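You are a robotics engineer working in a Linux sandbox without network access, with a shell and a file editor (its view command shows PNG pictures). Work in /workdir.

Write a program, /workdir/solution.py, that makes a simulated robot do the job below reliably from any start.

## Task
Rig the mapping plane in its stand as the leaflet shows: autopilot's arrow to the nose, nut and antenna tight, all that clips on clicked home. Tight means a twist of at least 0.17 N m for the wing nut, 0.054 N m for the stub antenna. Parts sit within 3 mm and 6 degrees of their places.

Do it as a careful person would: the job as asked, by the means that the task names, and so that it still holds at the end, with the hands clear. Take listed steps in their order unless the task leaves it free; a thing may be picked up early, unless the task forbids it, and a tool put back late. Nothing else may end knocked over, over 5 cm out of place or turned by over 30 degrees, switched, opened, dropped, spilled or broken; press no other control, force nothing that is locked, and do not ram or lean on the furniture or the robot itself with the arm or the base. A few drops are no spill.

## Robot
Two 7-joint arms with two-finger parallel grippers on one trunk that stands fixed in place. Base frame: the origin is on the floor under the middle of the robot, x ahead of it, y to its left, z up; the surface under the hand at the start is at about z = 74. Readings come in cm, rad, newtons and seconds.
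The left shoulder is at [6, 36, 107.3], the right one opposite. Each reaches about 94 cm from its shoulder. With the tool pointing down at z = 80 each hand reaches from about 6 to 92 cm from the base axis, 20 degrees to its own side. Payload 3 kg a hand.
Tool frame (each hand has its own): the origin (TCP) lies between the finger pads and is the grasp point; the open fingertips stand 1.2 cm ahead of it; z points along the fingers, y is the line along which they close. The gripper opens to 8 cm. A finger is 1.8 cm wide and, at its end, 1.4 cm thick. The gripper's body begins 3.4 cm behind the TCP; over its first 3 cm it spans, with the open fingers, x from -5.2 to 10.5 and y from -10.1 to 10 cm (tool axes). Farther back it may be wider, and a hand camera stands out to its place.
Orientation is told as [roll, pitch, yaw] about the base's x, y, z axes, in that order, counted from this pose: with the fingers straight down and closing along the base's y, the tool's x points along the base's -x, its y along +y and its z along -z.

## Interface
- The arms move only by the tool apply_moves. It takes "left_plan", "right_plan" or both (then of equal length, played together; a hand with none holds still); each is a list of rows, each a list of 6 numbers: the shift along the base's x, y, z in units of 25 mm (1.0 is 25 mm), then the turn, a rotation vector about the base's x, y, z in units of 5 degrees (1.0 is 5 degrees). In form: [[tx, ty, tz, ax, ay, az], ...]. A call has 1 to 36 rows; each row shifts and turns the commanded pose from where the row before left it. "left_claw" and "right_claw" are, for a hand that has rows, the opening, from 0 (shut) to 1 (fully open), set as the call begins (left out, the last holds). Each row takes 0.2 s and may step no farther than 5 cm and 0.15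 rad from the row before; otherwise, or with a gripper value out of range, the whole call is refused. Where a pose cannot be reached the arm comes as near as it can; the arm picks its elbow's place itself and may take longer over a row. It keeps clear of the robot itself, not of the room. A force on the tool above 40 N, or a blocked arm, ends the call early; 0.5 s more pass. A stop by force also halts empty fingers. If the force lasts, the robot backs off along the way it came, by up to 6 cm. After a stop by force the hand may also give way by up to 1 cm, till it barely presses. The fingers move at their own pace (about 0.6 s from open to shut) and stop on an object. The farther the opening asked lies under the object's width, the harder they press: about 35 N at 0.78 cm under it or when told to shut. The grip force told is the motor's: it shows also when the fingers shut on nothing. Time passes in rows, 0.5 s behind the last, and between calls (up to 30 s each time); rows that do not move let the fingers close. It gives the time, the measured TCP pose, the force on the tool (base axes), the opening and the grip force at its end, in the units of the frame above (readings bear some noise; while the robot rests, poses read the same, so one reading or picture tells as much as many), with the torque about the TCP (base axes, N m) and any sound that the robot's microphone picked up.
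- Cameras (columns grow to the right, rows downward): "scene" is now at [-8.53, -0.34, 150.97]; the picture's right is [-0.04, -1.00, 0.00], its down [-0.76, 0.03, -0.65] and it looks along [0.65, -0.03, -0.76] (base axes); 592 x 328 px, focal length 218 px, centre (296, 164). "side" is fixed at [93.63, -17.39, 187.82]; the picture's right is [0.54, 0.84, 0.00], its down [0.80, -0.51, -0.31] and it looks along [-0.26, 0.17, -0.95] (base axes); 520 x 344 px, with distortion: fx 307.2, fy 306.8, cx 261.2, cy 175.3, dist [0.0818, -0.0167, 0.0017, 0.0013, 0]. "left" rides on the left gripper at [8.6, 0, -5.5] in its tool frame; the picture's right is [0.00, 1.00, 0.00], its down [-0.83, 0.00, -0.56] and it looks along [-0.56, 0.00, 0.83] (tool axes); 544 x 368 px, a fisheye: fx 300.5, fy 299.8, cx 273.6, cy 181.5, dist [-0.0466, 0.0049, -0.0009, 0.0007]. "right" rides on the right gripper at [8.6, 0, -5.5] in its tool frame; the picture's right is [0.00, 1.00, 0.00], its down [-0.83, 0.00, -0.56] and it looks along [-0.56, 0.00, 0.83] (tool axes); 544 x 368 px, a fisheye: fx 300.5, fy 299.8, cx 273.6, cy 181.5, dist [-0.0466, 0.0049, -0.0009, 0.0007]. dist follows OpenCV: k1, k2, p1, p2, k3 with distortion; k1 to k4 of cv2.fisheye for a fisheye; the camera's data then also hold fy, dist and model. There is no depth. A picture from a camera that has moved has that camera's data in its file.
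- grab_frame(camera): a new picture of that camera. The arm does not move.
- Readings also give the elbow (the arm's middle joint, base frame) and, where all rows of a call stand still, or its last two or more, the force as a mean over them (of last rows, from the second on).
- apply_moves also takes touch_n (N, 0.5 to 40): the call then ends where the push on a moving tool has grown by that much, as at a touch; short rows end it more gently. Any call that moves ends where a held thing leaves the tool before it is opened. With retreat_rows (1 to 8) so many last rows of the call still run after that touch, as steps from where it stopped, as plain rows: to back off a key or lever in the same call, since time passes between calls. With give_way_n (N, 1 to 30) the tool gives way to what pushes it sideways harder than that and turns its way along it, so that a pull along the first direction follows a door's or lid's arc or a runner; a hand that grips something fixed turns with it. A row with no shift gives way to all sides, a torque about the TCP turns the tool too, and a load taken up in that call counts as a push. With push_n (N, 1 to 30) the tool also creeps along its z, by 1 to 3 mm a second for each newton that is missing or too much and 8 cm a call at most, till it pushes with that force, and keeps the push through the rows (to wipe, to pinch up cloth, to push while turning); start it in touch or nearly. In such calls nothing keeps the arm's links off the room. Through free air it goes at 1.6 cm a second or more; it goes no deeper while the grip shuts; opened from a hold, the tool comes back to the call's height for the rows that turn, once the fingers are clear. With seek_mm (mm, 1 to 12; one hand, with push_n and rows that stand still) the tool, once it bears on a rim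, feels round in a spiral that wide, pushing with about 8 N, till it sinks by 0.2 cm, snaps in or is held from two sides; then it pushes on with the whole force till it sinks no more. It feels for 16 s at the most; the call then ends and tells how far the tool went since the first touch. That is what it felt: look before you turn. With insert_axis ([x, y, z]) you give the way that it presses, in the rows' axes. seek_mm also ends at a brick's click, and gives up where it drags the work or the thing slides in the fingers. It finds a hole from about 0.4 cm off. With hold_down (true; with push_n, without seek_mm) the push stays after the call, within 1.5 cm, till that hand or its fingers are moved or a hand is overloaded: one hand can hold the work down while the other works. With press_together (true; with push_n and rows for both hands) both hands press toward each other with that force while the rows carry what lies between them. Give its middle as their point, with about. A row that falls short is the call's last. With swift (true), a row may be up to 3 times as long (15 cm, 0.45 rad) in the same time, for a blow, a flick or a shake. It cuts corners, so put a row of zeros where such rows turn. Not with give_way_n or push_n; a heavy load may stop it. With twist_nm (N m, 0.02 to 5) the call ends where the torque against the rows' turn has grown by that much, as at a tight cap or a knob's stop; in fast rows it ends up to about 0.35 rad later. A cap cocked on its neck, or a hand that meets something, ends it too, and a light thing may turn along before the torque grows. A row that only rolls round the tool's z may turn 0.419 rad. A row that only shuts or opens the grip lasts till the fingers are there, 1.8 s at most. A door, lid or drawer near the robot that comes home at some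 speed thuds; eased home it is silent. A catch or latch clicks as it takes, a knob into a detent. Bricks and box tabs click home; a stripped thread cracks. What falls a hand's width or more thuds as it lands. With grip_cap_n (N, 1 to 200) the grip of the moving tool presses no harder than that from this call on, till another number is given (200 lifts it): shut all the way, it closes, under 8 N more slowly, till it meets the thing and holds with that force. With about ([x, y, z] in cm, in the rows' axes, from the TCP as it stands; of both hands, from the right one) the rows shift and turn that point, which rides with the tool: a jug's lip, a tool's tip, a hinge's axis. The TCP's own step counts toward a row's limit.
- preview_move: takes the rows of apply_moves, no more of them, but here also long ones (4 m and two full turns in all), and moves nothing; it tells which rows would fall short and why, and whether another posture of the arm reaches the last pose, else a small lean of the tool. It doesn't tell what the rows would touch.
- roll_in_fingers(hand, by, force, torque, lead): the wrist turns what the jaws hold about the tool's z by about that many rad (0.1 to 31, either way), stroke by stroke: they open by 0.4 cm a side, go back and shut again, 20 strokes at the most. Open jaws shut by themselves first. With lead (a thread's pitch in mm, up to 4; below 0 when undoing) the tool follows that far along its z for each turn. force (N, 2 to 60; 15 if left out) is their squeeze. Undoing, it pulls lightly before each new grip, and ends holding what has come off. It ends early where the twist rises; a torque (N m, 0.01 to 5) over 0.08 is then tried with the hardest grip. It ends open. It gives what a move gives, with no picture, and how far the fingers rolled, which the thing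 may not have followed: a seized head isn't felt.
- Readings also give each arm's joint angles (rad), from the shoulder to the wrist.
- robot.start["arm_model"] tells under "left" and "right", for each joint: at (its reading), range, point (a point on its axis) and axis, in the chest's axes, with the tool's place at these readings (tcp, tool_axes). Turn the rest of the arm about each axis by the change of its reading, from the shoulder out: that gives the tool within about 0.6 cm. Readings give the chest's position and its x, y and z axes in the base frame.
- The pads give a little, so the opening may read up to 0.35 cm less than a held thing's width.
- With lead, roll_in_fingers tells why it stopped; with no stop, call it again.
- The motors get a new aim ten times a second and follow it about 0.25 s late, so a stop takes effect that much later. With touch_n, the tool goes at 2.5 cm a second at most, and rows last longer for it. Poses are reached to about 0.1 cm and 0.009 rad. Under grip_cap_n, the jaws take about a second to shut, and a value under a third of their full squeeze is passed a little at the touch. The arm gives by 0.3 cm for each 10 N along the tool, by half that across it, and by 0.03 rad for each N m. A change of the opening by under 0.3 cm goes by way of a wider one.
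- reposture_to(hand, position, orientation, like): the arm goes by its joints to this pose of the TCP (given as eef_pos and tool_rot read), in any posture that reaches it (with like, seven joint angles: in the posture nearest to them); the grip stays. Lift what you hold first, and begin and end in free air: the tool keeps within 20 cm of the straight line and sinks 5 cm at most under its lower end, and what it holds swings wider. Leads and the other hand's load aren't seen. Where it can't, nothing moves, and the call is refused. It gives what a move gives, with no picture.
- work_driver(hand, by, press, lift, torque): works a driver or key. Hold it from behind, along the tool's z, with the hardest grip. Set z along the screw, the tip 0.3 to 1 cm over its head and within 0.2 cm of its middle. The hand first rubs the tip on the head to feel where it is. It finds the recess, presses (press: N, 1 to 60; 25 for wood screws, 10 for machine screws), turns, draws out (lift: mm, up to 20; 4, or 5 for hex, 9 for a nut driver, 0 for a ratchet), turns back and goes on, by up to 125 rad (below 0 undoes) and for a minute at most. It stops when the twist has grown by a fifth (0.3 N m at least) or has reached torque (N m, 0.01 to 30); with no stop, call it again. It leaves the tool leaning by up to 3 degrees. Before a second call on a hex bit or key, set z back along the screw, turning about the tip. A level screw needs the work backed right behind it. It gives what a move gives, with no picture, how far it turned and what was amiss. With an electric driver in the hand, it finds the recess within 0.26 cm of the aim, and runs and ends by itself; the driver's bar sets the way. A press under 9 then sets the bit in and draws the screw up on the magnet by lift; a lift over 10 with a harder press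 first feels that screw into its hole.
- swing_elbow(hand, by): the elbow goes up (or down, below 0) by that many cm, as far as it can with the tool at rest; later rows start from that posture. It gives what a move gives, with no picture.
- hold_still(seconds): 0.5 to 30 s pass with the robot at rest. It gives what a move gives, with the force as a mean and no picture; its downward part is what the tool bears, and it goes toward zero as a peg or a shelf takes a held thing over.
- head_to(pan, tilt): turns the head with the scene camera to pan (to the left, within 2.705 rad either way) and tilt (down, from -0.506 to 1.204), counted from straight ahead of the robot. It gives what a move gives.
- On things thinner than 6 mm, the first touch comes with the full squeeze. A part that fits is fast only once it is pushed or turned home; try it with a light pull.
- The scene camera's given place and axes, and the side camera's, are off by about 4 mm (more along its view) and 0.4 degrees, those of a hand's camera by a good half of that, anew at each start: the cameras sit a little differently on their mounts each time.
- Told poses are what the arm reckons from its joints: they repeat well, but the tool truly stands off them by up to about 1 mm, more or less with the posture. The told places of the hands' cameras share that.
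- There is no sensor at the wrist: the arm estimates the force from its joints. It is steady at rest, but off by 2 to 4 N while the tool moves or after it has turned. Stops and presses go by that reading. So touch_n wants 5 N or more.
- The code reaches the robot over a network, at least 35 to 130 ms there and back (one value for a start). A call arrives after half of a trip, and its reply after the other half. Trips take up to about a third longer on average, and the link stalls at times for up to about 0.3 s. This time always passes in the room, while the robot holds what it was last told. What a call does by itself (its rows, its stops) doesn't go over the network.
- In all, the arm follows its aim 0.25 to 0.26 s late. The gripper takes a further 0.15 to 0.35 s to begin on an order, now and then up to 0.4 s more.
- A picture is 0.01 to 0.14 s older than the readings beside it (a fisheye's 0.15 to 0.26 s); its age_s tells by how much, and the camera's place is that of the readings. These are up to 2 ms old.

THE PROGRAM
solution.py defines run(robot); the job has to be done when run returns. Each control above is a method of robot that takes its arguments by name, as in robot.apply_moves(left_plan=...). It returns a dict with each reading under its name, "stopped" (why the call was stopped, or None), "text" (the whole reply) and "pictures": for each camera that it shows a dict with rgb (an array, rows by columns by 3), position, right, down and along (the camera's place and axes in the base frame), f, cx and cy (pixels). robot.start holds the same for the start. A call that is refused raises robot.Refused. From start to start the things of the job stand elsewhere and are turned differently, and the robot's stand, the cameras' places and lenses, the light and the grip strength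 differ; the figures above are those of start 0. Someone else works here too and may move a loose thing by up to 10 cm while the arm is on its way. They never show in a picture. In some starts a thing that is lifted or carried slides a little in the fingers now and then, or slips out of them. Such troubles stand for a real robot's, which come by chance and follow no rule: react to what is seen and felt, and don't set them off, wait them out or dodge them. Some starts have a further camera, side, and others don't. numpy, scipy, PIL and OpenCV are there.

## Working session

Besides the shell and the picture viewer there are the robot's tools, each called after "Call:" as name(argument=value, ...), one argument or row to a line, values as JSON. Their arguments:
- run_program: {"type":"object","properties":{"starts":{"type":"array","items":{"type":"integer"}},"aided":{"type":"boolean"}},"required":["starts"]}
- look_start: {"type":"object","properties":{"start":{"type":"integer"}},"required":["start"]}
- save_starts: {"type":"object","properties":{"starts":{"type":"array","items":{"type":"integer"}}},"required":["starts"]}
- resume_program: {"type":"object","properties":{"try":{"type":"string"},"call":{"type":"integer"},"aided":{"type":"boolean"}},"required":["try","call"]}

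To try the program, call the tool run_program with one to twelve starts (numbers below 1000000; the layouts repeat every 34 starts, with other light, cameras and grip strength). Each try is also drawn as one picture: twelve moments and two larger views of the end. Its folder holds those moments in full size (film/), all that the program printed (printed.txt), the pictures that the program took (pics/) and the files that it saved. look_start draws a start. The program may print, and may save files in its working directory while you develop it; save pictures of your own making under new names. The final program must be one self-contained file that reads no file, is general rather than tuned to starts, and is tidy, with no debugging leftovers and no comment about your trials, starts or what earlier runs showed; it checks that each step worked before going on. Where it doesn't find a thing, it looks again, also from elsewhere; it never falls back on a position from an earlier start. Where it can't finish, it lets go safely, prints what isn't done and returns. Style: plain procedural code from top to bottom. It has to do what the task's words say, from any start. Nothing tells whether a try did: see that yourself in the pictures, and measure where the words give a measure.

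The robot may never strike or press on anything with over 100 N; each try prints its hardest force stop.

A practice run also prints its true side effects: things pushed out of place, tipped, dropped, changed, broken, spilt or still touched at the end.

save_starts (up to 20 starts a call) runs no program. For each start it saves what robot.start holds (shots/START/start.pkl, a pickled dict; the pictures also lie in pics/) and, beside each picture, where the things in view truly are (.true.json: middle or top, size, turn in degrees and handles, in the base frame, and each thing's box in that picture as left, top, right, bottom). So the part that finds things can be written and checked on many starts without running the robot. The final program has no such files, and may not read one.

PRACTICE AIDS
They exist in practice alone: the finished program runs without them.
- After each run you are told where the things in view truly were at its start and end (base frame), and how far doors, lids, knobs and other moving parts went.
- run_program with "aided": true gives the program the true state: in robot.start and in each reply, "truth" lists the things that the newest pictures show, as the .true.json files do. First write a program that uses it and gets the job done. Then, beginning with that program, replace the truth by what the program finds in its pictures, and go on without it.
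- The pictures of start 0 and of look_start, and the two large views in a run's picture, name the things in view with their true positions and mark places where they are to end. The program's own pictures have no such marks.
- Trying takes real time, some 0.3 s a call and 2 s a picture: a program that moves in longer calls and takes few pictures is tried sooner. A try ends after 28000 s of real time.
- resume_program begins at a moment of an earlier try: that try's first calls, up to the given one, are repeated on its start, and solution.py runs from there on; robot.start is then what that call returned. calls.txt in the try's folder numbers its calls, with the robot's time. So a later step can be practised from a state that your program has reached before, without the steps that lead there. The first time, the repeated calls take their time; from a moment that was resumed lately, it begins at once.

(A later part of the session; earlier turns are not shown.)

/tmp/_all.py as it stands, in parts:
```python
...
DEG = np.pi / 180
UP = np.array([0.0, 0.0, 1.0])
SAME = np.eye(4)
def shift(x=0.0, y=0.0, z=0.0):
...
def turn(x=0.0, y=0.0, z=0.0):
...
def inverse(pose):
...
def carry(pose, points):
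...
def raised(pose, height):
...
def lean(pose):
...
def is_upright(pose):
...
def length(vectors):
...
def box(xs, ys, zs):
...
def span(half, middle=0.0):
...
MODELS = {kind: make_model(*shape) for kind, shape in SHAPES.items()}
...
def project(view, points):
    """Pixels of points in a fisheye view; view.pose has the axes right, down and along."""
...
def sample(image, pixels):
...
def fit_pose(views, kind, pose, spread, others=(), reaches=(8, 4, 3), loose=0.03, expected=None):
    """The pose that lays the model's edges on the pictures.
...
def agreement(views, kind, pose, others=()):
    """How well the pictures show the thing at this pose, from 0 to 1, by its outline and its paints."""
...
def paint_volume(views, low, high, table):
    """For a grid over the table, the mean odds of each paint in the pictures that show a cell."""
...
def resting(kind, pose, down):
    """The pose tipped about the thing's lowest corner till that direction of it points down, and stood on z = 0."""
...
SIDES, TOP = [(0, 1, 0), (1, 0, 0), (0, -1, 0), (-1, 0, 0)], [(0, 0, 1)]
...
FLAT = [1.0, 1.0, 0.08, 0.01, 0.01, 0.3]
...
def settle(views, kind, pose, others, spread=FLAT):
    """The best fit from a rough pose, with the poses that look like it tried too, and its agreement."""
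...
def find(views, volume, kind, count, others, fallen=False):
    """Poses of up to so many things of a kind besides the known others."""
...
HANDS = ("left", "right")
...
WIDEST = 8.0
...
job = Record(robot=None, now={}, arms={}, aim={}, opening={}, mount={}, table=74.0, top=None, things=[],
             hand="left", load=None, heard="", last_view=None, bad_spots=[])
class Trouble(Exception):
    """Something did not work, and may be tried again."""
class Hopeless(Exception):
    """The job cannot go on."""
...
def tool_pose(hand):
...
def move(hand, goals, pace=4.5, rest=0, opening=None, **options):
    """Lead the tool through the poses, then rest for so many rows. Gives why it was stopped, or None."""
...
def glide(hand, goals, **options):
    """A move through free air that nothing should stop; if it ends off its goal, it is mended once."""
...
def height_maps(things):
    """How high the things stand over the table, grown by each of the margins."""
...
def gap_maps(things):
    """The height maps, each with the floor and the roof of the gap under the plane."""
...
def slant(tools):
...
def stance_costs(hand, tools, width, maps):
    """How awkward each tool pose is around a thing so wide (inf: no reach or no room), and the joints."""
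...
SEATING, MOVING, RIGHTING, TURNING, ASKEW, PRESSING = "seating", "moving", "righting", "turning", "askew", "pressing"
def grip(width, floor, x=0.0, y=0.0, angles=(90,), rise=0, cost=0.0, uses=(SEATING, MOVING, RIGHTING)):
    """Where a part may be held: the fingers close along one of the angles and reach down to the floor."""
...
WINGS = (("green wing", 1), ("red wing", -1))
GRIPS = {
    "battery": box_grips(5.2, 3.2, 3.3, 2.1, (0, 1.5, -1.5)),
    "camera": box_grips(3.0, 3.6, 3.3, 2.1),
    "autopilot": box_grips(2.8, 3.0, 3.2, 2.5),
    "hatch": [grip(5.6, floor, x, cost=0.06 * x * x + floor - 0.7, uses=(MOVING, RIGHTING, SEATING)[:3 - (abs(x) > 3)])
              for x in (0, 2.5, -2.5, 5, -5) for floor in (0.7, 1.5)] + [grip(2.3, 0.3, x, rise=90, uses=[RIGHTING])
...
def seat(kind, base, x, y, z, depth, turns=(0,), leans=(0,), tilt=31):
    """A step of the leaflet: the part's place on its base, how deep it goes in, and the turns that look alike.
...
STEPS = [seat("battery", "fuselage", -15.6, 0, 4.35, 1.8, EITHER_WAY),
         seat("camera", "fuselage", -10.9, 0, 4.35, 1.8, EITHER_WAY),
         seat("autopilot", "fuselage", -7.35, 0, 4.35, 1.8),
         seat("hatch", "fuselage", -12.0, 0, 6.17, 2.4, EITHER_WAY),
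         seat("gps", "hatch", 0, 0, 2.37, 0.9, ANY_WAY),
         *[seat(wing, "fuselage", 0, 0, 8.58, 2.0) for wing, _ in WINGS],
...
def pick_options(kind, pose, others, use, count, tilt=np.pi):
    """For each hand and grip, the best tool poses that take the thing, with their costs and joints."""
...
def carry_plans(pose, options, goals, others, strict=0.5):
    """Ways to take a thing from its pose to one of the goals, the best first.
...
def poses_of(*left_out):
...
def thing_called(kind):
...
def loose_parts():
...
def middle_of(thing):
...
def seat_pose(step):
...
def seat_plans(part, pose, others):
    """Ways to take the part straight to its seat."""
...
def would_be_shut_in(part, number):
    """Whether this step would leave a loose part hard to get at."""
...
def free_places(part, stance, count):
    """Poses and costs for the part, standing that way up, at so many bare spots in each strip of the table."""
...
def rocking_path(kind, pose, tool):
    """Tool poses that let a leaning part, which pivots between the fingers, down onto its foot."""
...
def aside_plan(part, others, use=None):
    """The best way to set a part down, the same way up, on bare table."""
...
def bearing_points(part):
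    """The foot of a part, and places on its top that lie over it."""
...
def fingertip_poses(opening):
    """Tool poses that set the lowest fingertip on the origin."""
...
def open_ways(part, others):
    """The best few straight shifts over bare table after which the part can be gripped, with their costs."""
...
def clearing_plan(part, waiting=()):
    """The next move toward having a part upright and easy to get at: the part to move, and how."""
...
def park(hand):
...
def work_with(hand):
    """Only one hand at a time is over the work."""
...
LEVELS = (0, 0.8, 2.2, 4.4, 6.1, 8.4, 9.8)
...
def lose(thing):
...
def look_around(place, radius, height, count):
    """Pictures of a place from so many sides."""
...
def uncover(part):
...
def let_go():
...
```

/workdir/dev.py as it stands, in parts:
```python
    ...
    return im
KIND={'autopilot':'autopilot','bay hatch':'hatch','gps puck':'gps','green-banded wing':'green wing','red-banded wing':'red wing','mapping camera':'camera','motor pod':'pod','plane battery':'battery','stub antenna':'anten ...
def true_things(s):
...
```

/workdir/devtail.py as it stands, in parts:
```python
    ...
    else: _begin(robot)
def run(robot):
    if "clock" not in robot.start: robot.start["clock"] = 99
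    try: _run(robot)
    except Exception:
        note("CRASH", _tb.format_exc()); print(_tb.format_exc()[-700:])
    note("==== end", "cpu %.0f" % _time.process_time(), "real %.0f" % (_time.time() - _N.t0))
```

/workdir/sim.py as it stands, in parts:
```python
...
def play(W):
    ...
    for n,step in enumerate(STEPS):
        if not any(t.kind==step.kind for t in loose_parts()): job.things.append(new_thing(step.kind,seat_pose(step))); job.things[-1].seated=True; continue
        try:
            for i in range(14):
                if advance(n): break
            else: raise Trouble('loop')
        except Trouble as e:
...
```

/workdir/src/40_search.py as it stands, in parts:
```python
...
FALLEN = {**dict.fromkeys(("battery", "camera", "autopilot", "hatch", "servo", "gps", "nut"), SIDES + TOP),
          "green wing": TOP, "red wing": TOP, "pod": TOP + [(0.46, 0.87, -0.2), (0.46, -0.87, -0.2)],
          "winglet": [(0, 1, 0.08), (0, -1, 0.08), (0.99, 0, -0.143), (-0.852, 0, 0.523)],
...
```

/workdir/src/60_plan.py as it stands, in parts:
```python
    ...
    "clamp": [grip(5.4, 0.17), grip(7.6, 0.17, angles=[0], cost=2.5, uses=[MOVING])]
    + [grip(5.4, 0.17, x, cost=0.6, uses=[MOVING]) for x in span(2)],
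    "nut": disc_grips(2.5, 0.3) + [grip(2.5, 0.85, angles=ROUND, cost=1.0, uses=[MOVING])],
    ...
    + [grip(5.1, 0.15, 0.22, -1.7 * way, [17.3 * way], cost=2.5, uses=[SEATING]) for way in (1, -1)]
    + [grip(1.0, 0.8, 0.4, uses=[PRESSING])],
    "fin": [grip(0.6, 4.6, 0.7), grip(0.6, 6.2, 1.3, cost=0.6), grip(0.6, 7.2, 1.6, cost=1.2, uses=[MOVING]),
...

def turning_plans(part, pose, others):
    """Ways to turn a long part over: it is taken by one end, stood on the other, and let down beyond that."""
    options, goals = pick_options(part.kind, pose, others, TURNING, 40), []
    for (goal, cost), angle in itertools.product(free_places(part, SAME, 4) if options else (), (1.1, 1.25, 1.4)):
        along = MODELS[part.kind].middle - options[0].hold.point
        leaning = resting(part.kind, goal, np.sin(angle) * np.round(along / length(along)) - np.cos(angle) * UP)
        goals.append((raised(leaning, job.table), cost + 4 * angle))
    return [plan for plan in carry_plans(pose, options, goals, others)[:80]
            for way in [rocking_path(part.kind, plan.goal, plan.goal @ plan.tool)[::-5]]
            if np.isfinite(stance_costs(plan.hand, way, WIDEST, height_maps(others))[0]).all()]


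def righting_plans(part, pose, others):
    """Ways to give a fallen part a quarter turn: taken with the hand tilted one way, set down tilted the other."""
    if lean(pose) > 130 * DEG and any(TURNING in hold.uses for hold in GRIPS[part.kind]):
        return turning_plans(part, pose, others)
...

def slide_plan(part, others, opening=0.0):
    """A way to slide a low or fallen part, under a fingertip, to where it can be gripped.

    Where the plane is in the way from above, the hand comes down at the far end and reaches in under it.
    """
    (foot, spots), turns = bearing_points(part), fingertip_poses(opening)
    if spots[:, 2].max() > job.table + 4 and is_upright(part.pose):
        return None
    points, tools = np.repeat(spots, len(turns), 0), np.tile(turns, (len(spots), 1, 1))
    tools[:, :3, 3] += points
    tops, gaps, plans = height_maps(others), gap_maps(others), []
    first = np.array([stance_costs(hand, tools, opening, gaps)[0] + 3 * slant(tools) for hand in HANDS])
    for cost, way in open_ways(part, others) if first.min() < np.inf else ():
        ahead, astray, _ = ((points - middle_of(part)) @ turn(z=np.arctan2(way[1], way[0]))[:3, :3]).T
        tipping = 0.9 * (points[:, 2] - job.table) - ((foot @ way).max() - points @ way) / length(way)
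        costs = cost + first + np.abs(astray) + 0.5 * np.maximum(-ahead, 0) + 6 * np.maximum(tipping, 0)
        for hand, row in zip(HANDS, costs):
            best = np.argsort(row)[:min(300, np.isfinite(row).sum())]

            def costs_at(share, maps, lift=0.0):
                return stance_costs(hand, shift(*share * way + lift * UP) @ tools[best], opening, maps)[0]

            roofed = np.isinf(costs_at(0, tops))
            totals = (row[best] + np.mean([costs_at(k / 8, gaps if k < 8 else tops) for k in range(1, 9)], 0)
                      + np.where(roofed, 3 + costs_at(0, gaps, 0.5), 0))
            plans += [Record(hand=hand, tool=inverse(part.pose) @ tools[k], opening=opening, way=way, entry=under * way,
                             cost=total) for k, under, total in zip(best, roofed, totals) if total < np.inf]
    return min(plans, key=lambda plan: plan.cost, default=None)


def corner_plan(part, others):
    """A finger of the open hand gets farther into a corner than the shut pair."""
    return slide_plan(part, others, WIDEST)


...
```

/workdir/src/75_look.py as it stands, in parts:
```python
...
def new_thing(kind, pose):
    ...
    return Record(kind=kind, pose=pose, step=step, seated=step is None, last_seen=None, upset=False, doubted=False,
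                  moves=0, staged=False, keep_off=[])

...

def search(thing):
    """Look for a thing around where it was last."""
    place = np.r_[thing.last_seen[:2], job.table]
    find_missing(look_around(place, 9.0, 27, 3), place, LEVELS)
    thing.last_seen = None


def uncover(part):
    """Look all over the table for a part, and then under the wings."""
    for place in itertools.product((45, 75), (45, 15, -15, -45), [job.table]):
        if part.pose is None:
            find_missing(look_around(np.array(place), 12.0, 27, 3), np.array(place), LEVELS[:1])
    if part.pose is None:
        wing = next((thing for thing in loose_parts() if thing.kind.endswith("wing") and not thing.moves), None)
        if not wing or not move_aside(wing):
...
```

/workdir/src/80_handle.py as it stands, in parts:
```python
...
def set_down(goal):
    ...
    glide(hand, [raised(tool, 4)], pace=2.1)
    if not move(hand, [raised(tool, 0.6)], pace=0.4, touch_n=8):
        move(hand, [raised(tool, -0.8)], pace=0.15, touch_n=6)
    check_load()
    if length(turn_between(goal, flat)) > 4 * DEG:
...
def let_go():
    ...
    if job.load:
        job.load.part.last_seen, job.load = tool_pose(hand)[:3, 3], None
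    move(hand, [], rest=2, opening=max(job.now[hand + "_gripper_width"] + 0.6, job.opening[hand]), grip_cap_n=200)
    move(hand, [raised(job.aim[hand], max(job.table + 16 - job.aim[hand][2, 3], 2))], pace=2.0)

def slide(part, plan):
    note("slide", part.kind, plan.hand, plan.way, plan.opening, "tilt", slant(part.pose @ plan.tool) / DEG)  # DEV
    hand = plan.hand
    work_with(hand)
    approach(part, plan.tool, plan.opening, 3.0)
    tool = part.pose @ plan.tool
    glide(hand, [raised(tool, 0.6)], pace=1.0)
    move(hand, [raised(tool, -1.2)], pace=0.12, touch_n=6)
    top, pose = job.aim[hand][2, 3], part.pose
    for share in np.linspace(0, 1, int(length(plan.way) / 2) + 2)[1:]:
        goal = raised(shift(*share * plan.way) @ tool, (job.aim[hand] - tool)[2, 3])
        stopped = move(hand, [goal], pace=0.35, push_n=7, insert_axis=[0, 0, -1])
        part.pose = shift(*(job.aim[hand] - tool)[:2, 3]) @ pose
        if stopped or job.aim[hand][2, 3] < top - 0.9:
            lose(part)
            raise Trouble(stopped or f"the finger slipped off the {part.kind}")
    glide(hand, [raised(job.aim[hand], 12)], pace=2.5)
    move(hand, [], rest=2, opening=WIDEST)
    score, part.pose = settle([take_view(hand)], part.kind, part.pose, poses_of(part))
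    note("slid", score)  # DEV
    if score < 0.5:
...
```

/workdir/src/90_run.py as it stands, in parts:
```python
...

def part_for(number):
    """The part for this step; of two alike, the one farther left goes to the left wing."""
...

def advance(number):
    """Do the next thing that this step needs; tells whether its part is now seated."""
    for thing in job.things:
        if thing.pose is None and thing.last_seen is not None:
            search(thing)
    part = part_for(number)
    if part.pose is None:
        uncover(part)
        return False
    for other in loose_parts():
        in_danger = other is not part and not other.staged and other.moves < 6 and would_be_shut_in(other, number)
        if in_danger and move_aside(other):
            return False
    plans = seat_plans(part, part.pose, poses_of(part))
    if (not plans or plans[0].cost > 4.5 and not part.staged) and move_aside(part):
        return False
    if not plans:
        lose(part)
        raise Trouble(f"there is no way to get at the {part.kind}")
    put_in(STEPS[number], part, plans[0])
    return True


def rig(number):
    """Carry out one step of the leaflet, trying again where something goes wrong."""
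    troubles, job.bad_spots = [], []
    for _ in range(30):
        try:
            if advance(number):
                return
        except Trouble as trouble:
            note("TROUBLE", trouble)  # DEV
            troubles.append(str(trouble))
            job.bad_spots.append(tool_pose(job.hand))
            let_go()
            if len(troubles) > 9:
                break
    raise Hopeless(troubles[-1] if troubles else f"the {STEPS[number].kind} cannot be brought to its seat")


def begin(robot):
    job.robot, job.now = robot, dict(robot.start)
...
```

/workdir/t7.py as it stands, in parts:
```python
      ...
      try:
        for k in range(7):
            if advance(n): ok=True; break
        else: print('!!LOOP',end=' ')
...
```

View /workdir/v/a2.png

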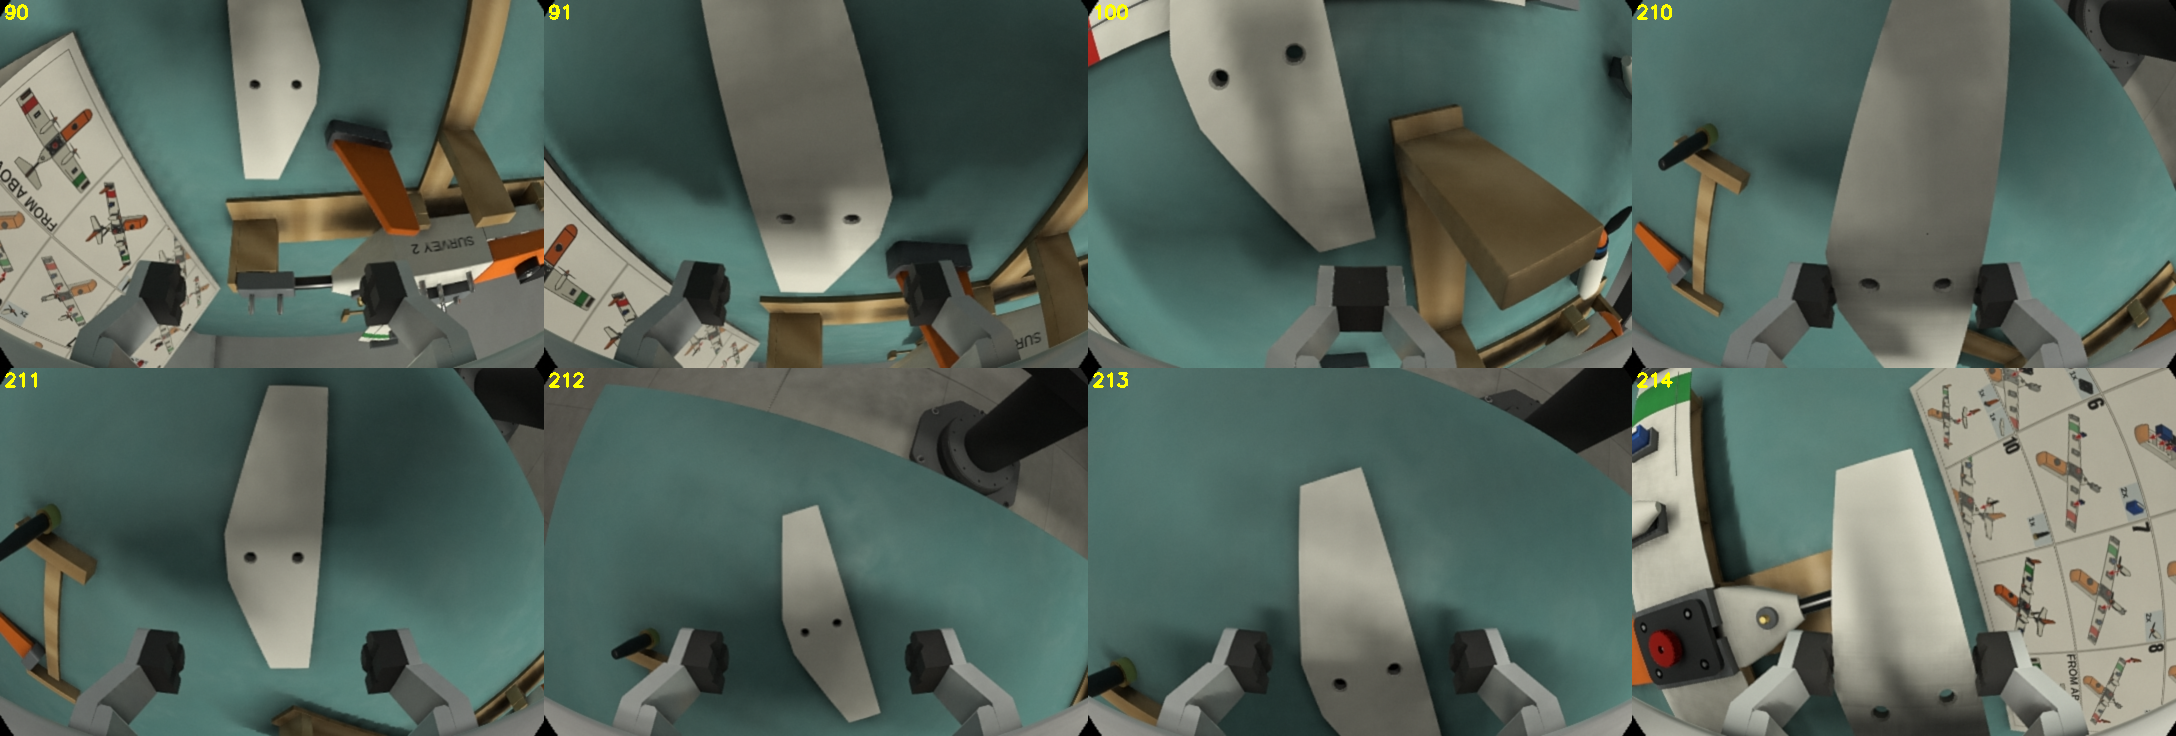

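```bash
cd /workdir && cat dev.py | head -60; cat > t10.py <<'E'
from fl import *
V=replay('026_start153')
out=[]
for ks,xy in (((90,91),None),((95,96,97,98,99,100),(76,-31)),((211,212,213),(46,-38))):
    views=[V[k] for k in ks]
    if xy is None: pose=thing_called('tailplane').pose
    else:
        vol=paint_volume(views,np.array(xy)-20.,np.array(xy)+20.,job.table); pose=find(views,vol,'tailplane',1,[],True)[0]
    for k in ks:
        p=fit_pose([V[k]],'tailplane',pose,FLAT); out.append((k,V[k],p))
pickle.dump(out,open('flip153.pkl','wb'))
tiles=[]
for k,v,p in out:
    pts=carry(p,box(np.linspace(-2,2,320),np.linspace(-.75,.75,120),[0.8]))
    im=sample(v.image,project(v,pts.reshape(320,120,3)))[:,:,::-1].copy(); cv2.putText(im,str(k),(4,165),0,0.6,(0,255,255),2); tiles.append(im)
    print(k,(inverse(p)@v.pose)[:3,3].round(),round(agreement([v],'tailplane',p),2))
cv2.imwrite('v/a2.png',np.hstack(tiles))
E
python t10.py
```

```text
import os
os.environ['OPENBLAS_NUM_THREADS']='1'
import glob,pickle,re,sys,time,numpy as np,cv2
from meas import stack,frame,gam
np.set_printoptions(precision=3,suppress=True,linewidth=170)
def source(upto='99'):
    return ''.join(open(f).read() for f in sorted(glob.glob('/workdir/src/*.py')) if os.path.basename(f)[:2]<=upto)
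open('/tmp/_all.py','w').write(source()); exec(compile(source(),'/tmp/_all.py','exec'))
def tool_of(st,h):
    T=np.eye(4); T[:3,:3]=Rotation.from_euler('xyz',st[h+'_tool_rot']).as_matrix()@np.diag([-1.,1,-1]); T[:3,3]=st[h+'_eef_pos']; return T
def mkview(c,mount=None):
    h=c['hand']; T=tool_of(c['state'],h)
    v=Record(image=c['rgb'],tool=T,pose=T@(MOUNT if mount is None else mount[h]),lens=[float(x) for x in (c['f'],c['fy'],c['cx'],c['cy'],*c['dist'])],fingers=finger_poses(c['state'][h+'_gripper_width']),hand=h,state=c['state'],tag=c.get('tag'),load=[])
    v.table=table_colour(v.image)
    return v
def loadviews(path,mount=None): return [mkview(c,mount) for c in pickle.load(open(glob.glob(f'/workdir/runs/{path}*/shots.pkl')[0],'rb'))]
def overlay(view,items,size=400,others=(),box=None,g=0.7,pad=12):
    cs=[c for c in (edge_cues(view,k,p,others,3) for k,p in items) if c]
    if not cs and box is None: return np.zeros((10,10,3),np.uint8)
    if box is None:
        px=np.vstack([c.pixels for c in cs]); x0,y0=np.maximum(px.min(0)-pad,0).astype(int); x1,y1=np.minimum(px.max(0)+pad,[544,368]).astype(int)
    else: x0,y0,x1,y1=box
    sc=size/max(x1-x0,(y1-y0)); im=cv2.resize(gam(view.image[y0:y1,x0:x1],g),None,fx=sc,fy=sc,interpolation=cv2.INTER_CUBIC)
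    for c in cs:
        ok=(c.strength*(abs(c.offsets)<1)).max(1)>.3
        for p,o in zip(c.pixels,ok):
            x,y=np.round((p-[x0,y0]+.5)*sc-.5).astype(int)
            if 0<=y<im.shape[0]-1 and 0<=x<im.shape[1]-1: im[y:y+1+(sc>1.3),x:x+1+(sc>1.3)]=(0,255,0) if o else (255,0,255)
    return im
KIND={'autopilot':'autopilot','bay hatch':'hatch','gps puck':'gps','green-banded wing':'green wing','red-banded wing':'red wing','mapping camera':'camera','motor pod':'pod','plane battery':'battery','stub antenna':'antenna','tail fin':'fin','tailplane':'tailplane','wing clamp':'clamp','wing nut':'nut','wing servo':'servo','winglet':'winglet'}
def true_things(s):
    from tr import truth
    out=[]
    for t in truth(s%34):
        k=KIND[t['name']]; p=frame(*t['centre'],t['yaw']+90)@shift(*-MODELS[k].middle)
        if t['tilt']==0: p[2,3]=t['foot_top_z'][0]
        out.append((k,p,t['tilt']))
    return out
def note(*a): print(*a)
def rundir(name): return sorted(glob.glob(f'/workdir/runs/{name}*') if '_' not in name else glob.glob(f'/workdir/runs/{name}'))[0]
def runviews(name):
    d=rundir(name); out={}
    with open(d+'/views.pkl','rb') as f:
        while True:
            try: v=Record(**pickle.load(f))
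            except EOFError: break
            out[v.number]=v
    S=sorted(glob.glob(d+'/state*.pkl')); mount=pickle.load(open(S[0],'rb'))[0]['mount'] if S else {h:MOUNT for h in HANDS}
    job.mount=mount
    class L(dict):
        def __getitem__(s,k):
            v=dict.__getitem__(s,k)
            if v.image is None: v.image=np.ascontiguousarray(cv2.imread(d+'/v%03d.png'%k)[:,:,::-1]); v.pose=v.tool@mount[v.hand]
            return v
    return L(out)
def loadstate(name,k): vars(job).update(pickle.load(open(rundir(name)+'/state%02d.pkl'%k,'rb'))[0])
survey {'rest': [0.73, 0.19, 0.14], 'clamp': [0.54, 0.46, 0.07]}
90 [-5. -8. 16.] 0.0
91 [-6. -8.  7.] 0.0
95 [-10.  -4. -21.] 0.67
96 [  1.   7. -22.] 0.97
97 [ 11.  -3. -19.] 0.57
98 [  1. -14. -18.] 0.89
99 [  3.  -3. -18.] 0.97
100 [ 2. -2. -9.] 0.96
211 [ 0.  7. 15.] 0.98
212 [ 1.  5. 23.] 0.96
213 [ 1.  5. 13.] 0.91
```

View /workdir/v/a2.png

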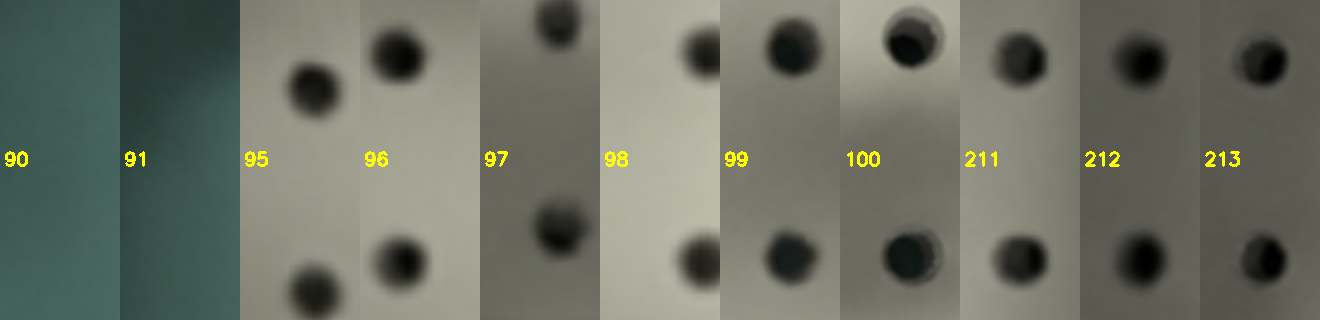

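```bash
cd /workdir && cp -r src src_bak6 && cat > e1.py <<'E'
from ed import *
sub('''    + [grip(5.4, 0.17, x, cost=0.6, uses=[MOVING]) for x in span(2)],''',
    '''    + [grip(5.4, 0.17, x, cost=0.6, uses=(MOVING, TURNING)) for x in span(2.1)],''')
sub('''    + [grip(1.0, 0.8, 0.4, uses=[PRESSING])],''',
    '''    + [grip(3.25, 0.15, 0.85, -7.1 * way, [8.6 * way], uses=[TURNING]) for way in (1, -1)]
    + [grip(1.0, 0.8, 0.4, uses=[PRESSING])],''')
sub('''          "green wing": TOP, "red wing": TOP, "pod": TOP + [(0.46, 0.87, -0.2), (0.46, -0.87, -0.2)],''',
    '''          **dict.fromkeys(("green wing", "red wing", "clamp", "tailplane"), TOP),
          "pod": TOP + [(0.46, 0.87, -0.2), (0.46, -0.87, -0.2)],''')
rep('''
def turning_plans(part, pose, others):
    """Ways to turn a long part over: it is taken by one end, stood on the other, and let down beyond that."""
    options, plans = pick_options(part.kind, pose, others, TURNING, 40), []
    places = free_places(part, SAME, 4) if options else ()
    for option in options:
        along, goals = MODELS[part.kind].middle - option.hold.point, []
        for (goal, cost), angle in itertools.product(places, (1.1, 1.25, 1.4)):
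            leaning = resting(part.kind, goal, np.sin(angle) * np.round(along / length(along)) - np.cos(angle) * UP)
            goals.append((raised(leaning, job.table), cost + 4 * angle))
        plans += carry_plans(pose, [option], goals, others)
    return [plan for plan in sorted(plans, key=lambda plan: plan.cost)[:80]
            for way in [rocking_path(part.kind, plan.goal, plan.goal @ plan.tool)[::-5]]
            if np.isfinite(stance_costs(plan.hand, way, WIDEST, height_maps(others))[0]).all()]
''')
E
python e1.py; cat > t11.py <<'E'
from dbg1 import *
for s in (0,3,7,17,20):
  for kind in ('clamp','tailplane'):
    F=setup(s); p=thing_called(kind); p.pose=raised(p.pose@turn(x=np.pi),0.8); t=time.time()
    print(s,kind,middle_of(p).round(),end=' ')
    for k in range(5):
        if is_upright(p.pose) or not move_aside(p): break
    print(is_upright(p.pose),'%.0fs'%(time.time()-t))
E
python t11.py
```

```text
0 clamp [81. 45. 74.] [green wing t0] [clamp t46] L80 s54 True 4s
0 tailplane [ 87. -26.  74.] [tailplane t16] [tailplane t8] [tailplane t8] [tailplane t8] [tailplane t8] False 82s
3 clamp [73. 26. 74.] [clamp t46] L80 s54 True 1s
3 tailplane [ 75. -22.  74.] [winglet t8] [fin t0] [tailplane t30] [tailplane t0] [tailplane t0] False 142s
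7 clamp [76. 16. 74.] [clamp t8] [clamp t46] L80 s54 True 3s
7 tailplane [ 89. -34.  74.] [tailplane t24] [tailplane t8] [tailplane t8] [tailplane t8] [tailplane t8] False 42s
17 clamp [64. 30. 74.] [clamp t30] L80 s70 True 1s
17 tailplane [ 90. -18.  74.] [winglet t0] [winglet t0] [SLIDE tailplane 6 o0  t23] [tailplane t16] L180 s16 [tailplane t8] L180 s8 False 116s
20 clamp [88. 16. 74.] [SLIDE clamp 9 o0  t16] [clamp t8] [clamp t30] L80 s70 True 20s
20 tailplane [ 91. -37.  74.] [SLIDE tailplane 6 o0  t16] [tailplane t0] [tailplane t0] [tailplane t0] [tailplane t0] False 35s
```

```bash
cd /workdir && cat > t12.py <<'E'
from dbg1 import *
F=setup(3); p=thing_called('tailplane'); job.things=[t for t in job.things if t.seated and t.kind!='rest' or t is p]
p.pose=shift(65,-40,job.table+.8)@turn(z=.5)@turn(x=np.pi); others=poses_of(p)
options=pick_options(p.kind,p.pose,others,TURNING,40)
for o in options: print(o.hand,o.hold.point,(slant(o.tools)/DEG).round())
places = free_places(p, SAME, 4); plans=[]
for option in options:
    along, goals = MODELS[p.kind].middle - option.hold.point, []
    for (goal, cost), angle in itertools.product(places, (1.1, 1.25, 1.4)):
        leaning = resting(p.kind, goal, np.sin(angle) * np.round(along / length(along)) - np.cos(angle) * UP)
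        goals.append((raised(leaning, job.table), cost + 4 * angle))
    plans += carry_plans(p.pose, [option], goals, others)
print(len(places),len(plans))
for plan in sorted(plans,key=lambda q:q.cost)[:80:8]:
    way=np.array(rocking_path(p.kind, plan.goal, plan.goal @ plan.tool)[::5])
    print(lean(plan.goal)/DEG,(slant(way)/DEG).round(),(way[:,2,3]-job.table).round(1),stance_costs(plan.hand, way, WIDEST, height_maps(others))[0])
E
python t12.py
```

```text
right [0.85 7.1  1.  ] [ 0.  0.  8.  8.  8.  8. 16. 16. 24. 24. 30. 30. 16. 16. 36. 41. 24. 46. 24. 30. 36. 41.]
right [ 0.85 -7.1   1.  ] [ 0.  8.  8. 16.  8. 24. 24.  8. 16. 30. 16. 36.  0. 41. 16. 24.]Traceback (most recent call last):
  File "/workdir/t12.py", line 6, in <module>
    places = free_places(p, SAME, 4); plans=[]
  File "/tmp/_all.py", line 1386, in free_places
    rigged = rigged_up_to(len(STEPS))
  File "/tmp/_all.py", line 1365, in rigged_up_to
    + [(step.kind, seat_pose(step)) for step in STEPS[:number]])
                   ~~~~~~~~~^^^^^^
  File "/tmp/_all.py", line 1344, in seat_pose
    base = thing_called(step.base)
  File "/tmp/_all.py", line 1332, in thing_called
    return next(thing for thing in job.things if thing.kind == kind)
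StopIteration
```

```bash
cd /workdir && sed -i '2s/.*/F=setup(3); p=thing_called("tailplane")\nfor t in loose_parts():\n    if t is not p: t.pose=seat_pose(STEPS[t.step]); t.seated=True/' t12.py && python t12.py
```

```text
right [0.85 7.1  1.  ] [ 8.  8.  0.  0. 16. 16.  8.  8. 24. 24. 30. 30. 16. 16. 36. 41. 24. 46. 24. 30. 36. 41.]
right [ 0.85 -7.1   1.  ] [ 8. 16. 30. 24. 36.  0. 41. 24.]
154 148
71.6197243913529 [68. 63. 58. 53. 48. 43.] [15.1 13.5 11.2  8.5  5.4  2. ] [0.402 0.348 0.302 0.264 0.233   inf]
71.6197243913529 [63. 58. 53. 48. 43. 38.] [15.1 13.5 11.3  8.5  5.4  2. ] [0.779 0.704 0.643 0.595 0.56    inf]
80.21409131831524 [54. 50. 45. 40. 35. 30. 26.] [15.8 14.7 12.9 10.6  7.8  4.7  1.5] [0.658 0.578 0.511 0.457 0.412 0.386   inf]
71.61972439135292 [63. 58. 53. 48. 43. 38.] [15.1 13.5 11.3  8.5  5.4  2. ] [1.311 1.229 1.17  1.155 1.191   inf]
71.6197243913529 [68. 63. 58. 53. 48. 43.] [15.1 13.5 11.2  8.5  5.4  2. ] [1.711 1.883   inf   inf   inf   inf]
71.6197243913529 [63. 58. 53. 48. 43. 38.] [15.1 13.5 11.3  8.5  5.4  2. ] [0.234 0.216 0.306 0.454 0.537   inf]
80.21409131831524 [54. 50. 45. 40. 35. 30. 26.] [15.8 14.7 12.9 10.6  7.8  4.7  1.5] [0.094 0.081 0.372   inf   inf   inf   inf]
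71.6197243913529 [63. 58. 53. 48. 43. 38.] [15.1 13.5 11.3  8.5  5.4  2. ] [0.047 0.041 0.038 0.035 0.035   inf]
80.21409131831524 [64. 59. 55. 50. 45. 40. 35.] [15.7 14.6 12.9 10.6  7.8  4.6  1.6] [0.141 0.122 0.108 0.099 0.094 0.096   inf]
80.21409131831524 [64. 59. 55. 50. 45. 40. 35.] [15.7 14.6 12.9 10.6  7.8  4.6  1.6] [0.465 0.404 0.352 0.31  0.276 0.249   inf]
```

```bash
cd /workdir && python - <<'E'
from ed import *
sub('[grip(3.25, 0.15, 0.85, -7.1 * way, [8.6 * way], uses=[TURNING]) for way in (1, -1)]','[grip(3.5, 0.15, 0.8, y, [0], uses=[TURNING]) for y in span(7.1)]')
E
sed -i 's/for s in (0,3,7,17,20)/for s in (0,3,7,20)/; s/(.clamp.,.tailplane.)/("tailplane",)/' t11.py; python t11.py
```

```text
0 tailplane [ 87. -26.  74.] [tailplane t30] L80 s70 True 1s
3 tailplane [ 75. -22.  74.] [winglet t8] [fin t0] [tailplane t36] L80 s64 True 13s
7 tailplane [ 89. -34.  74.] [tailplane t30] L80 s70 True 1s
20 tailplane [ 91. -37.  74.] [SLIDE tailplane 6 o0  t16] [tailplane t0] [tailplane t36] L80 s64 True 21s
```

```bash
cd /workdir && cat > e2.py <<'E'
from ed import *
rep('''
def slide_plan(part, others, opening=0.0):
    """A way to slide a low or fallen part, under a fingertip, to where it can be gripped.

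    Where the plane is in the way from above, the hand comes down at an entry farther out and reaches in under it.
    """
    (foot, spots), turns = bearing_points(part), fingertip_poses(opening)
    if spots[:, 2].max() > job.table + 4 and is_upright(part.pose):
        return None
    points, tools = np.repeat(spots, len(turns), 0), np.tile(turns, (len(spots), 1, 1))
    tools[:, :3, 3] += points
    tops, gaps, plans = height_maps(others), gap_maps(others), []
    with_itself = gap_maps([*others, (part.kind, part.pose)])
    first = np.array([stance_costs(hand, tools, opening, gaps)[0] + 3 * slant(tools) for hand in HANDS])
    for cost, way in open_ways(part, others) if first.min() < np.inf else ():
        ahead, astray, _ = ((points - middle_of(part)) @ turn(z=np.arctan2(way[1], way[0]))[:3, :3]).T
        tipping = 0.9 * (points[:, 2] - job.table) - ((foot @ way).max() - points @ way) / length(way)
        costs = cost + first + np.abs(astray) + 0.5 * np.maximum(-ahead, 0) + 6 * np.maximum(tipping, 0)
        for hand, row in zip(HANDS, costs):
            best = np.argsort(row)[:min(300, np.isfinite(row).sum())]

            def costs_at(eighths, maps, lift=0.0):
                return np.array([stance_costs(hand, shift(*k / 8 * way + lift * UP) @ tools[best], opening, maps)[0]
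                                 for k in eighths])

            from_above = costs_at(range(0, 9, 2), tops)
            entries = np.isfinite(from_above).argmax(0) / 4
            totals = row[best] + (costs_at(range(1, 8), gaps).sum(0) + from_above[-1]) / 8
            if entries.any():
                totals += np.where(entries, 3 + costs_at(range(8), with_itself, 0.6).mean(0), 0)
            plans += [Record(hand=hand, tool=inverse(part.pose) @ tools[k], opening=opening, way=way, entry=entry * way,
                             cost=total) for k, entry, total in zip(best, entries, totals) if total < np.inf]
    return min(plans, key=lambda plan: plan.cost, default=None)
''')
rep('''
def slide(part, plan):
    note("slide", part.kind, plan.hand, plan.way, "entry", plan.entry, plan.opening, "tilt", slant(part.pose @ plan.tool) / DEG)  # DEV
    hand = plan.hand
    work_with(hand)
    approach(part, inverse(part.pose) @ shift(*plan.entry) @ part.pose @ plan.tool, plan.opening, 3.0)
    end = raised(shift(*plan.way) @ part.pose @ plan.tool, 0.5)
    try:
        draw_along(part, plan)
    except Trouble:
        lose(part)
        move(hand, [raised(job.aim[hand], (end - job.aim[hand])[2, 3]), end], pace=0.5, touch_n=12)
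        raise
    glide(hand, [raised(job.aim[hand], 12)], pace=2.5)
    move(hand, [], rest=2, opening=WIDEST)
    score, part.pose = settle([take_view(hand)], part.kind, part.pose, poses_of(part))
    note("slid", score)  # DEV
    if score < 0.5:
        lose(part)
''')
sub('''def slide(part, plan):''','''def draw_along(part, plan):
    """Set the fingertip on the part and draw it over the table."""
    hand, pose, tool = plan.hand, part.pose, part.pose @ plan.tool
    if move(hand, [raised(shift(*plan.entry) @ tool, 0.6), raised(tool, 0.6)], pace=0.5, touch_n=11):
        raise Trouble(f"the finger does not get to the {part.kind}")
    move(hand, [raised(tool, -1.2)], pace=0.12, touch_n=6)
    top = job.aim[hand][2, 3]
    for share in np.linspace(0, 1, int(length(plan.way) / 2) + 2)[1:]:
        goal = raised(shift(*share * plan.way) @ tool, (job.aim[hand] - tool)[2, 3])
        stopped = move(hand, [goal], pace=0.35, push_n=7, insert_axis=[0, 0, -1])
        part.pose = shift(*(job.aim[hand] - tool)[:2, 3]) @ pose
        if stopped or job.aim[hand][2, 3] < top - 0.9:
            raise Trouble(stopped or f"the finger slipped off the {part.kind}")


def slide(part, plan):''')
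sub('''    if not move(hand, [raised(tool, 0.6)], pace=0.4, touch_n=8):
        move(hand, [raised(tool, -0.8)], pace=0.15, touch_n=6)
''','''    move(hand, [raised(tool, 0.6)], pace=0.4, touch_n=8)
    move(hand, [raised(tool, -0.8)], pace=0.15, touch_n=6)
''')
rep('''
def search(thing):
    """Look for a thing around where it was last. A part may have fallen right into its seat."""
    place = np.r_[thing.last_seen[:2], job.table]
    views = look_around(place, 9.0, 27, 3)
    if thing.kind in GRIPS:
        step = STEPS[thing.step]
        score, pose = settle(views, thing.kind, seat_pose(step), poses_of())
        note("at its seat?", score, is_in_place(step, pose))  # DEV
        if score > 0.55 and is_in_place(step, pose):
            thing.pose = seat_pose(step)
    find_missing(views, place, LEVELS)
    thing.last_seen = None
''')
sub('''                  moves=0, staged=False, keep_off=[])''','''                  moves=0, staged=False, keep_off=[], fallen=False, laid_bare=False)''')
sub('''        job.load.part.last_seen, job.load = tool_pose(hand)[:3, 3], None
''','''        job.load.part.last_seen, job.load.part.fallen, job.load = tool_pose(hand)[:3, 3], True, None
''')
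sub('''def part_for(number):''','''def lay_bare(part):
    """Take off again what shuts a fallen part in, if that is not fast yet; tells whether it came off."""
    wing = min((kind for kind, _ in WINGS), key=lambda kind: length(middle_of(thing_called(kind)) - middle_of(part)))
    covers = [thing_called(kind) for kind in {"clamp": [wing], "nut": ["clamp", wing], "fin": ["tailplane"]}[part.kind]]
    if part.laid_bare or not would_be_shut_in(part, covers[-1].step):
        return False
    for cover_part in covers:
        plan = aside_plan(cover_part, poses_of(cover_part))
        if not plan:
            raise Trouble(f"the {part.kind} is shut in by the {cover_part.kind}")
        note("TAKE OFF", cover_part.kind)  # DEV
        cover_part.seated, cover_part.staged = False, True
        pick_up(cover_part, plan)
        set_down(plan.goal)
    part.laid_bare, part.staged, part.moves = True, False, 0
    return True


def part_for(number):''')
rep('''
def advance(number):
    """Do the next thing that this step needs."""
    for thing in job.things:
        if thing.pose is None and thing.last_seen is not None:
            search(thing)
    part = part_for(number)
    if part.pose is None:
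        uncover(part)
        return
    for other in loose_parts():
        in_danger = other is not part and not other.staged and other.moves < 6 and would_be_shut_in(other, number)
        if in_danger and move_aside(other):
            return
    plans = seat_plans(part, part.pose, poses_of(part))
    if not plans and len(job.bad_spots) > 2 and part.kind in ("clamp", "nut", "fin") and lay_bare(part):
        return
    if (not plans or plans[0].cost > 4.5 and not part.staged) and move_aside(part):
        return
    if not plans:
        lose(part)
        raise Trouble(f"there is no way to get at the {part.kind}")
    put_in(STEPS[number], part, plans[0])
''')
rep('''
def rig(number):
    """Carry out one step of the leaflet, trying again where something goes wrong."""
    troubles, job.bad_spots = [], []
    for _ in range(40):
        try:
            advance(steps_left()[0])
        except Trouble as trouble:
            note("TROUBLE", trouble)  # DEV
            troubles.append(str(trouble))
            job.bad_spots.append(tool_pose(job.hand))
            let_go()
        if number not in steps_left():
            return
        if len(troubles) > 11:
            break
    raise Hopeless(troubles[-1] if troubles else f"the {STEPS[number].kind} cannot be brought to its seat")
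''')
sub('''def rig(number):''','''def steps_left():
    return sorted(set(range(len(STEPS))) - {thing.step for thing in job.things if thing.seated})


def rig(number):''')
rep('''
def run(robot):
    try:
        begin(robot)
        for number in range(len(STEPS)):
            rig(number)
        print("The plane is rigged.")
    except (Trouble, Hopeless) as reason:
        print(f"Stopped: {reason}. Not done:", ", ".join(STEPS[number].kind for number in steps_left()))
    with contextlib.suppress(Trouble):
        park(job.hand)
''')
E
python e2.py && cat >> devtail.py <<'E'
_steps_left = steps_left
def steps_left(): return [k for k in _steps_left() if k in _CONF.get("steps", range(99))]
E
python - <<'E'
import re
for f in ('sim.py','t7.py'):
    t=open('/workdir/'+f).read()
    t=t.replace("if advance(n): break","advance(n)\n                if n not in steps_left(): break")
    t=t.replace("job.things[-1].seated=True; continue","job.things[-1].seated=True; job.things[-1].step=n; continue")
    t=t.replace("""        for k in range(7):
            if advance(n): ok=True; break""","""        job.bad_spots=[]; have={t.step for t in job.things}
        for k in range(14):
            try: q=p.pose; advance(min(set(steps_left())&have))
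            except Trouble:
                if job.bad_spots: raise
                p.pose=q; job.bad_spots=[SAME]*3; print('noway',end=' ')
            if p.seated: ok=True; break""")
    open('/workdir/'+f,'w').write(t)
E
cat > t13.py <<'E'
from t8 import *
for i in sys.argv[1:]:
    p,n,F,down=real(*R[i]) if i in R else case(int(i)); job.bad_spots=[]; have={t.step for t in job.things}; print(i,p.kind,(middle_of(p)-F[:3,3]).round(1),end=' '); t=time.time()
    for k in range(14):
        try: q=p.pose; advance(min(set(steps_left())&have))
        except Trouble as e:
            if job.bad_spots: print('FAIL',e); break
            p.pose=q; job.bad_spots=[SAME]*3; print('noway',end=' ')
        if p.seated: print('ok %.0fs'%(time.time()-t)); break
E
python t13.py a b c 1 6 75 78
```

```text
a clamp [ 6.1 -9.5  0.3] noway TAKE OFF red wing
[red wing t0] [SLIDE tailplane 6 o0  t16] [SLIDE clamp 6 o0  t14] [clamp t8] ok 34s
b tailplane [ 9.6 -8.8  0.9] [SLIDE tailplane 18 o0  t0] ok 5s
c nut [-6.1  4.6  1.1] noway TAKE OFF clamp
[clamp t0] TAKE OFF green wing
[green wing t0] [SLIDE nut 9 o0  t32] [nut t37] ok 6s
1 fin [ 6.2 12.5  1.3] noway FAIL the fin is shut in by the tailplane
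6 winglet [ 3.6 31.5  0.4] [SLIDE winglet 2 o0  t0] [winglet t30] ok 15s
75 clamp [ 7.1 12.   0.5] [SLIDE clamp 18 o0  t12] ok 2s
78 tailplane [12.6 11.7  0.4] ok 0s
```

```bash
cd /workdir && cat > exp7.py <<'E'
_CONF['steps']=[]
_b2=begin
def _close(p,tag):
    v=look_around(middle_of(p),0,11.5,1)
    if v: refit(p,v,(8,4,3))
    for w in v: note('CLOSE',p.kind,tag,w.number,(w.pose[:3,3]-middle_of(p)))
def begin(robot):
    _b2(robot)
    for kind in ('clamp','tailplane'):
        p=thing_called(kind)
        try:
            _close(p,'top')
            p.pose=p.pose@shift(z=.8)@turn(x=np.pi); turned=False
            for k in range(7):
                q,plan=clearing_plan(p) or (p,None)
                if not plan: break
                if hasattr(plan,'way'): slide(q,plan)
                else:
                    pick_up(q,plan); turned=q is p and lean(plan.goal)<100*DEG; set_down(plan.goal)
                    if turned: break
                if is_upright(p.pose): p.pose=p.pose@shift(z=.8)@turn(x=np.pi)
            if p.pose is None: search(p)
            _close(p,'under' if turned else 'top')
        except Exception as e:
            note('TROUBLE',_tb.format_exc()[-300:]); let_go()
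E
python build.py exp=exp7.py; (nice -n 15 python t7.py "range(0,120)" > t7a.log 2>&1 &)
```

```text
(no output)
```

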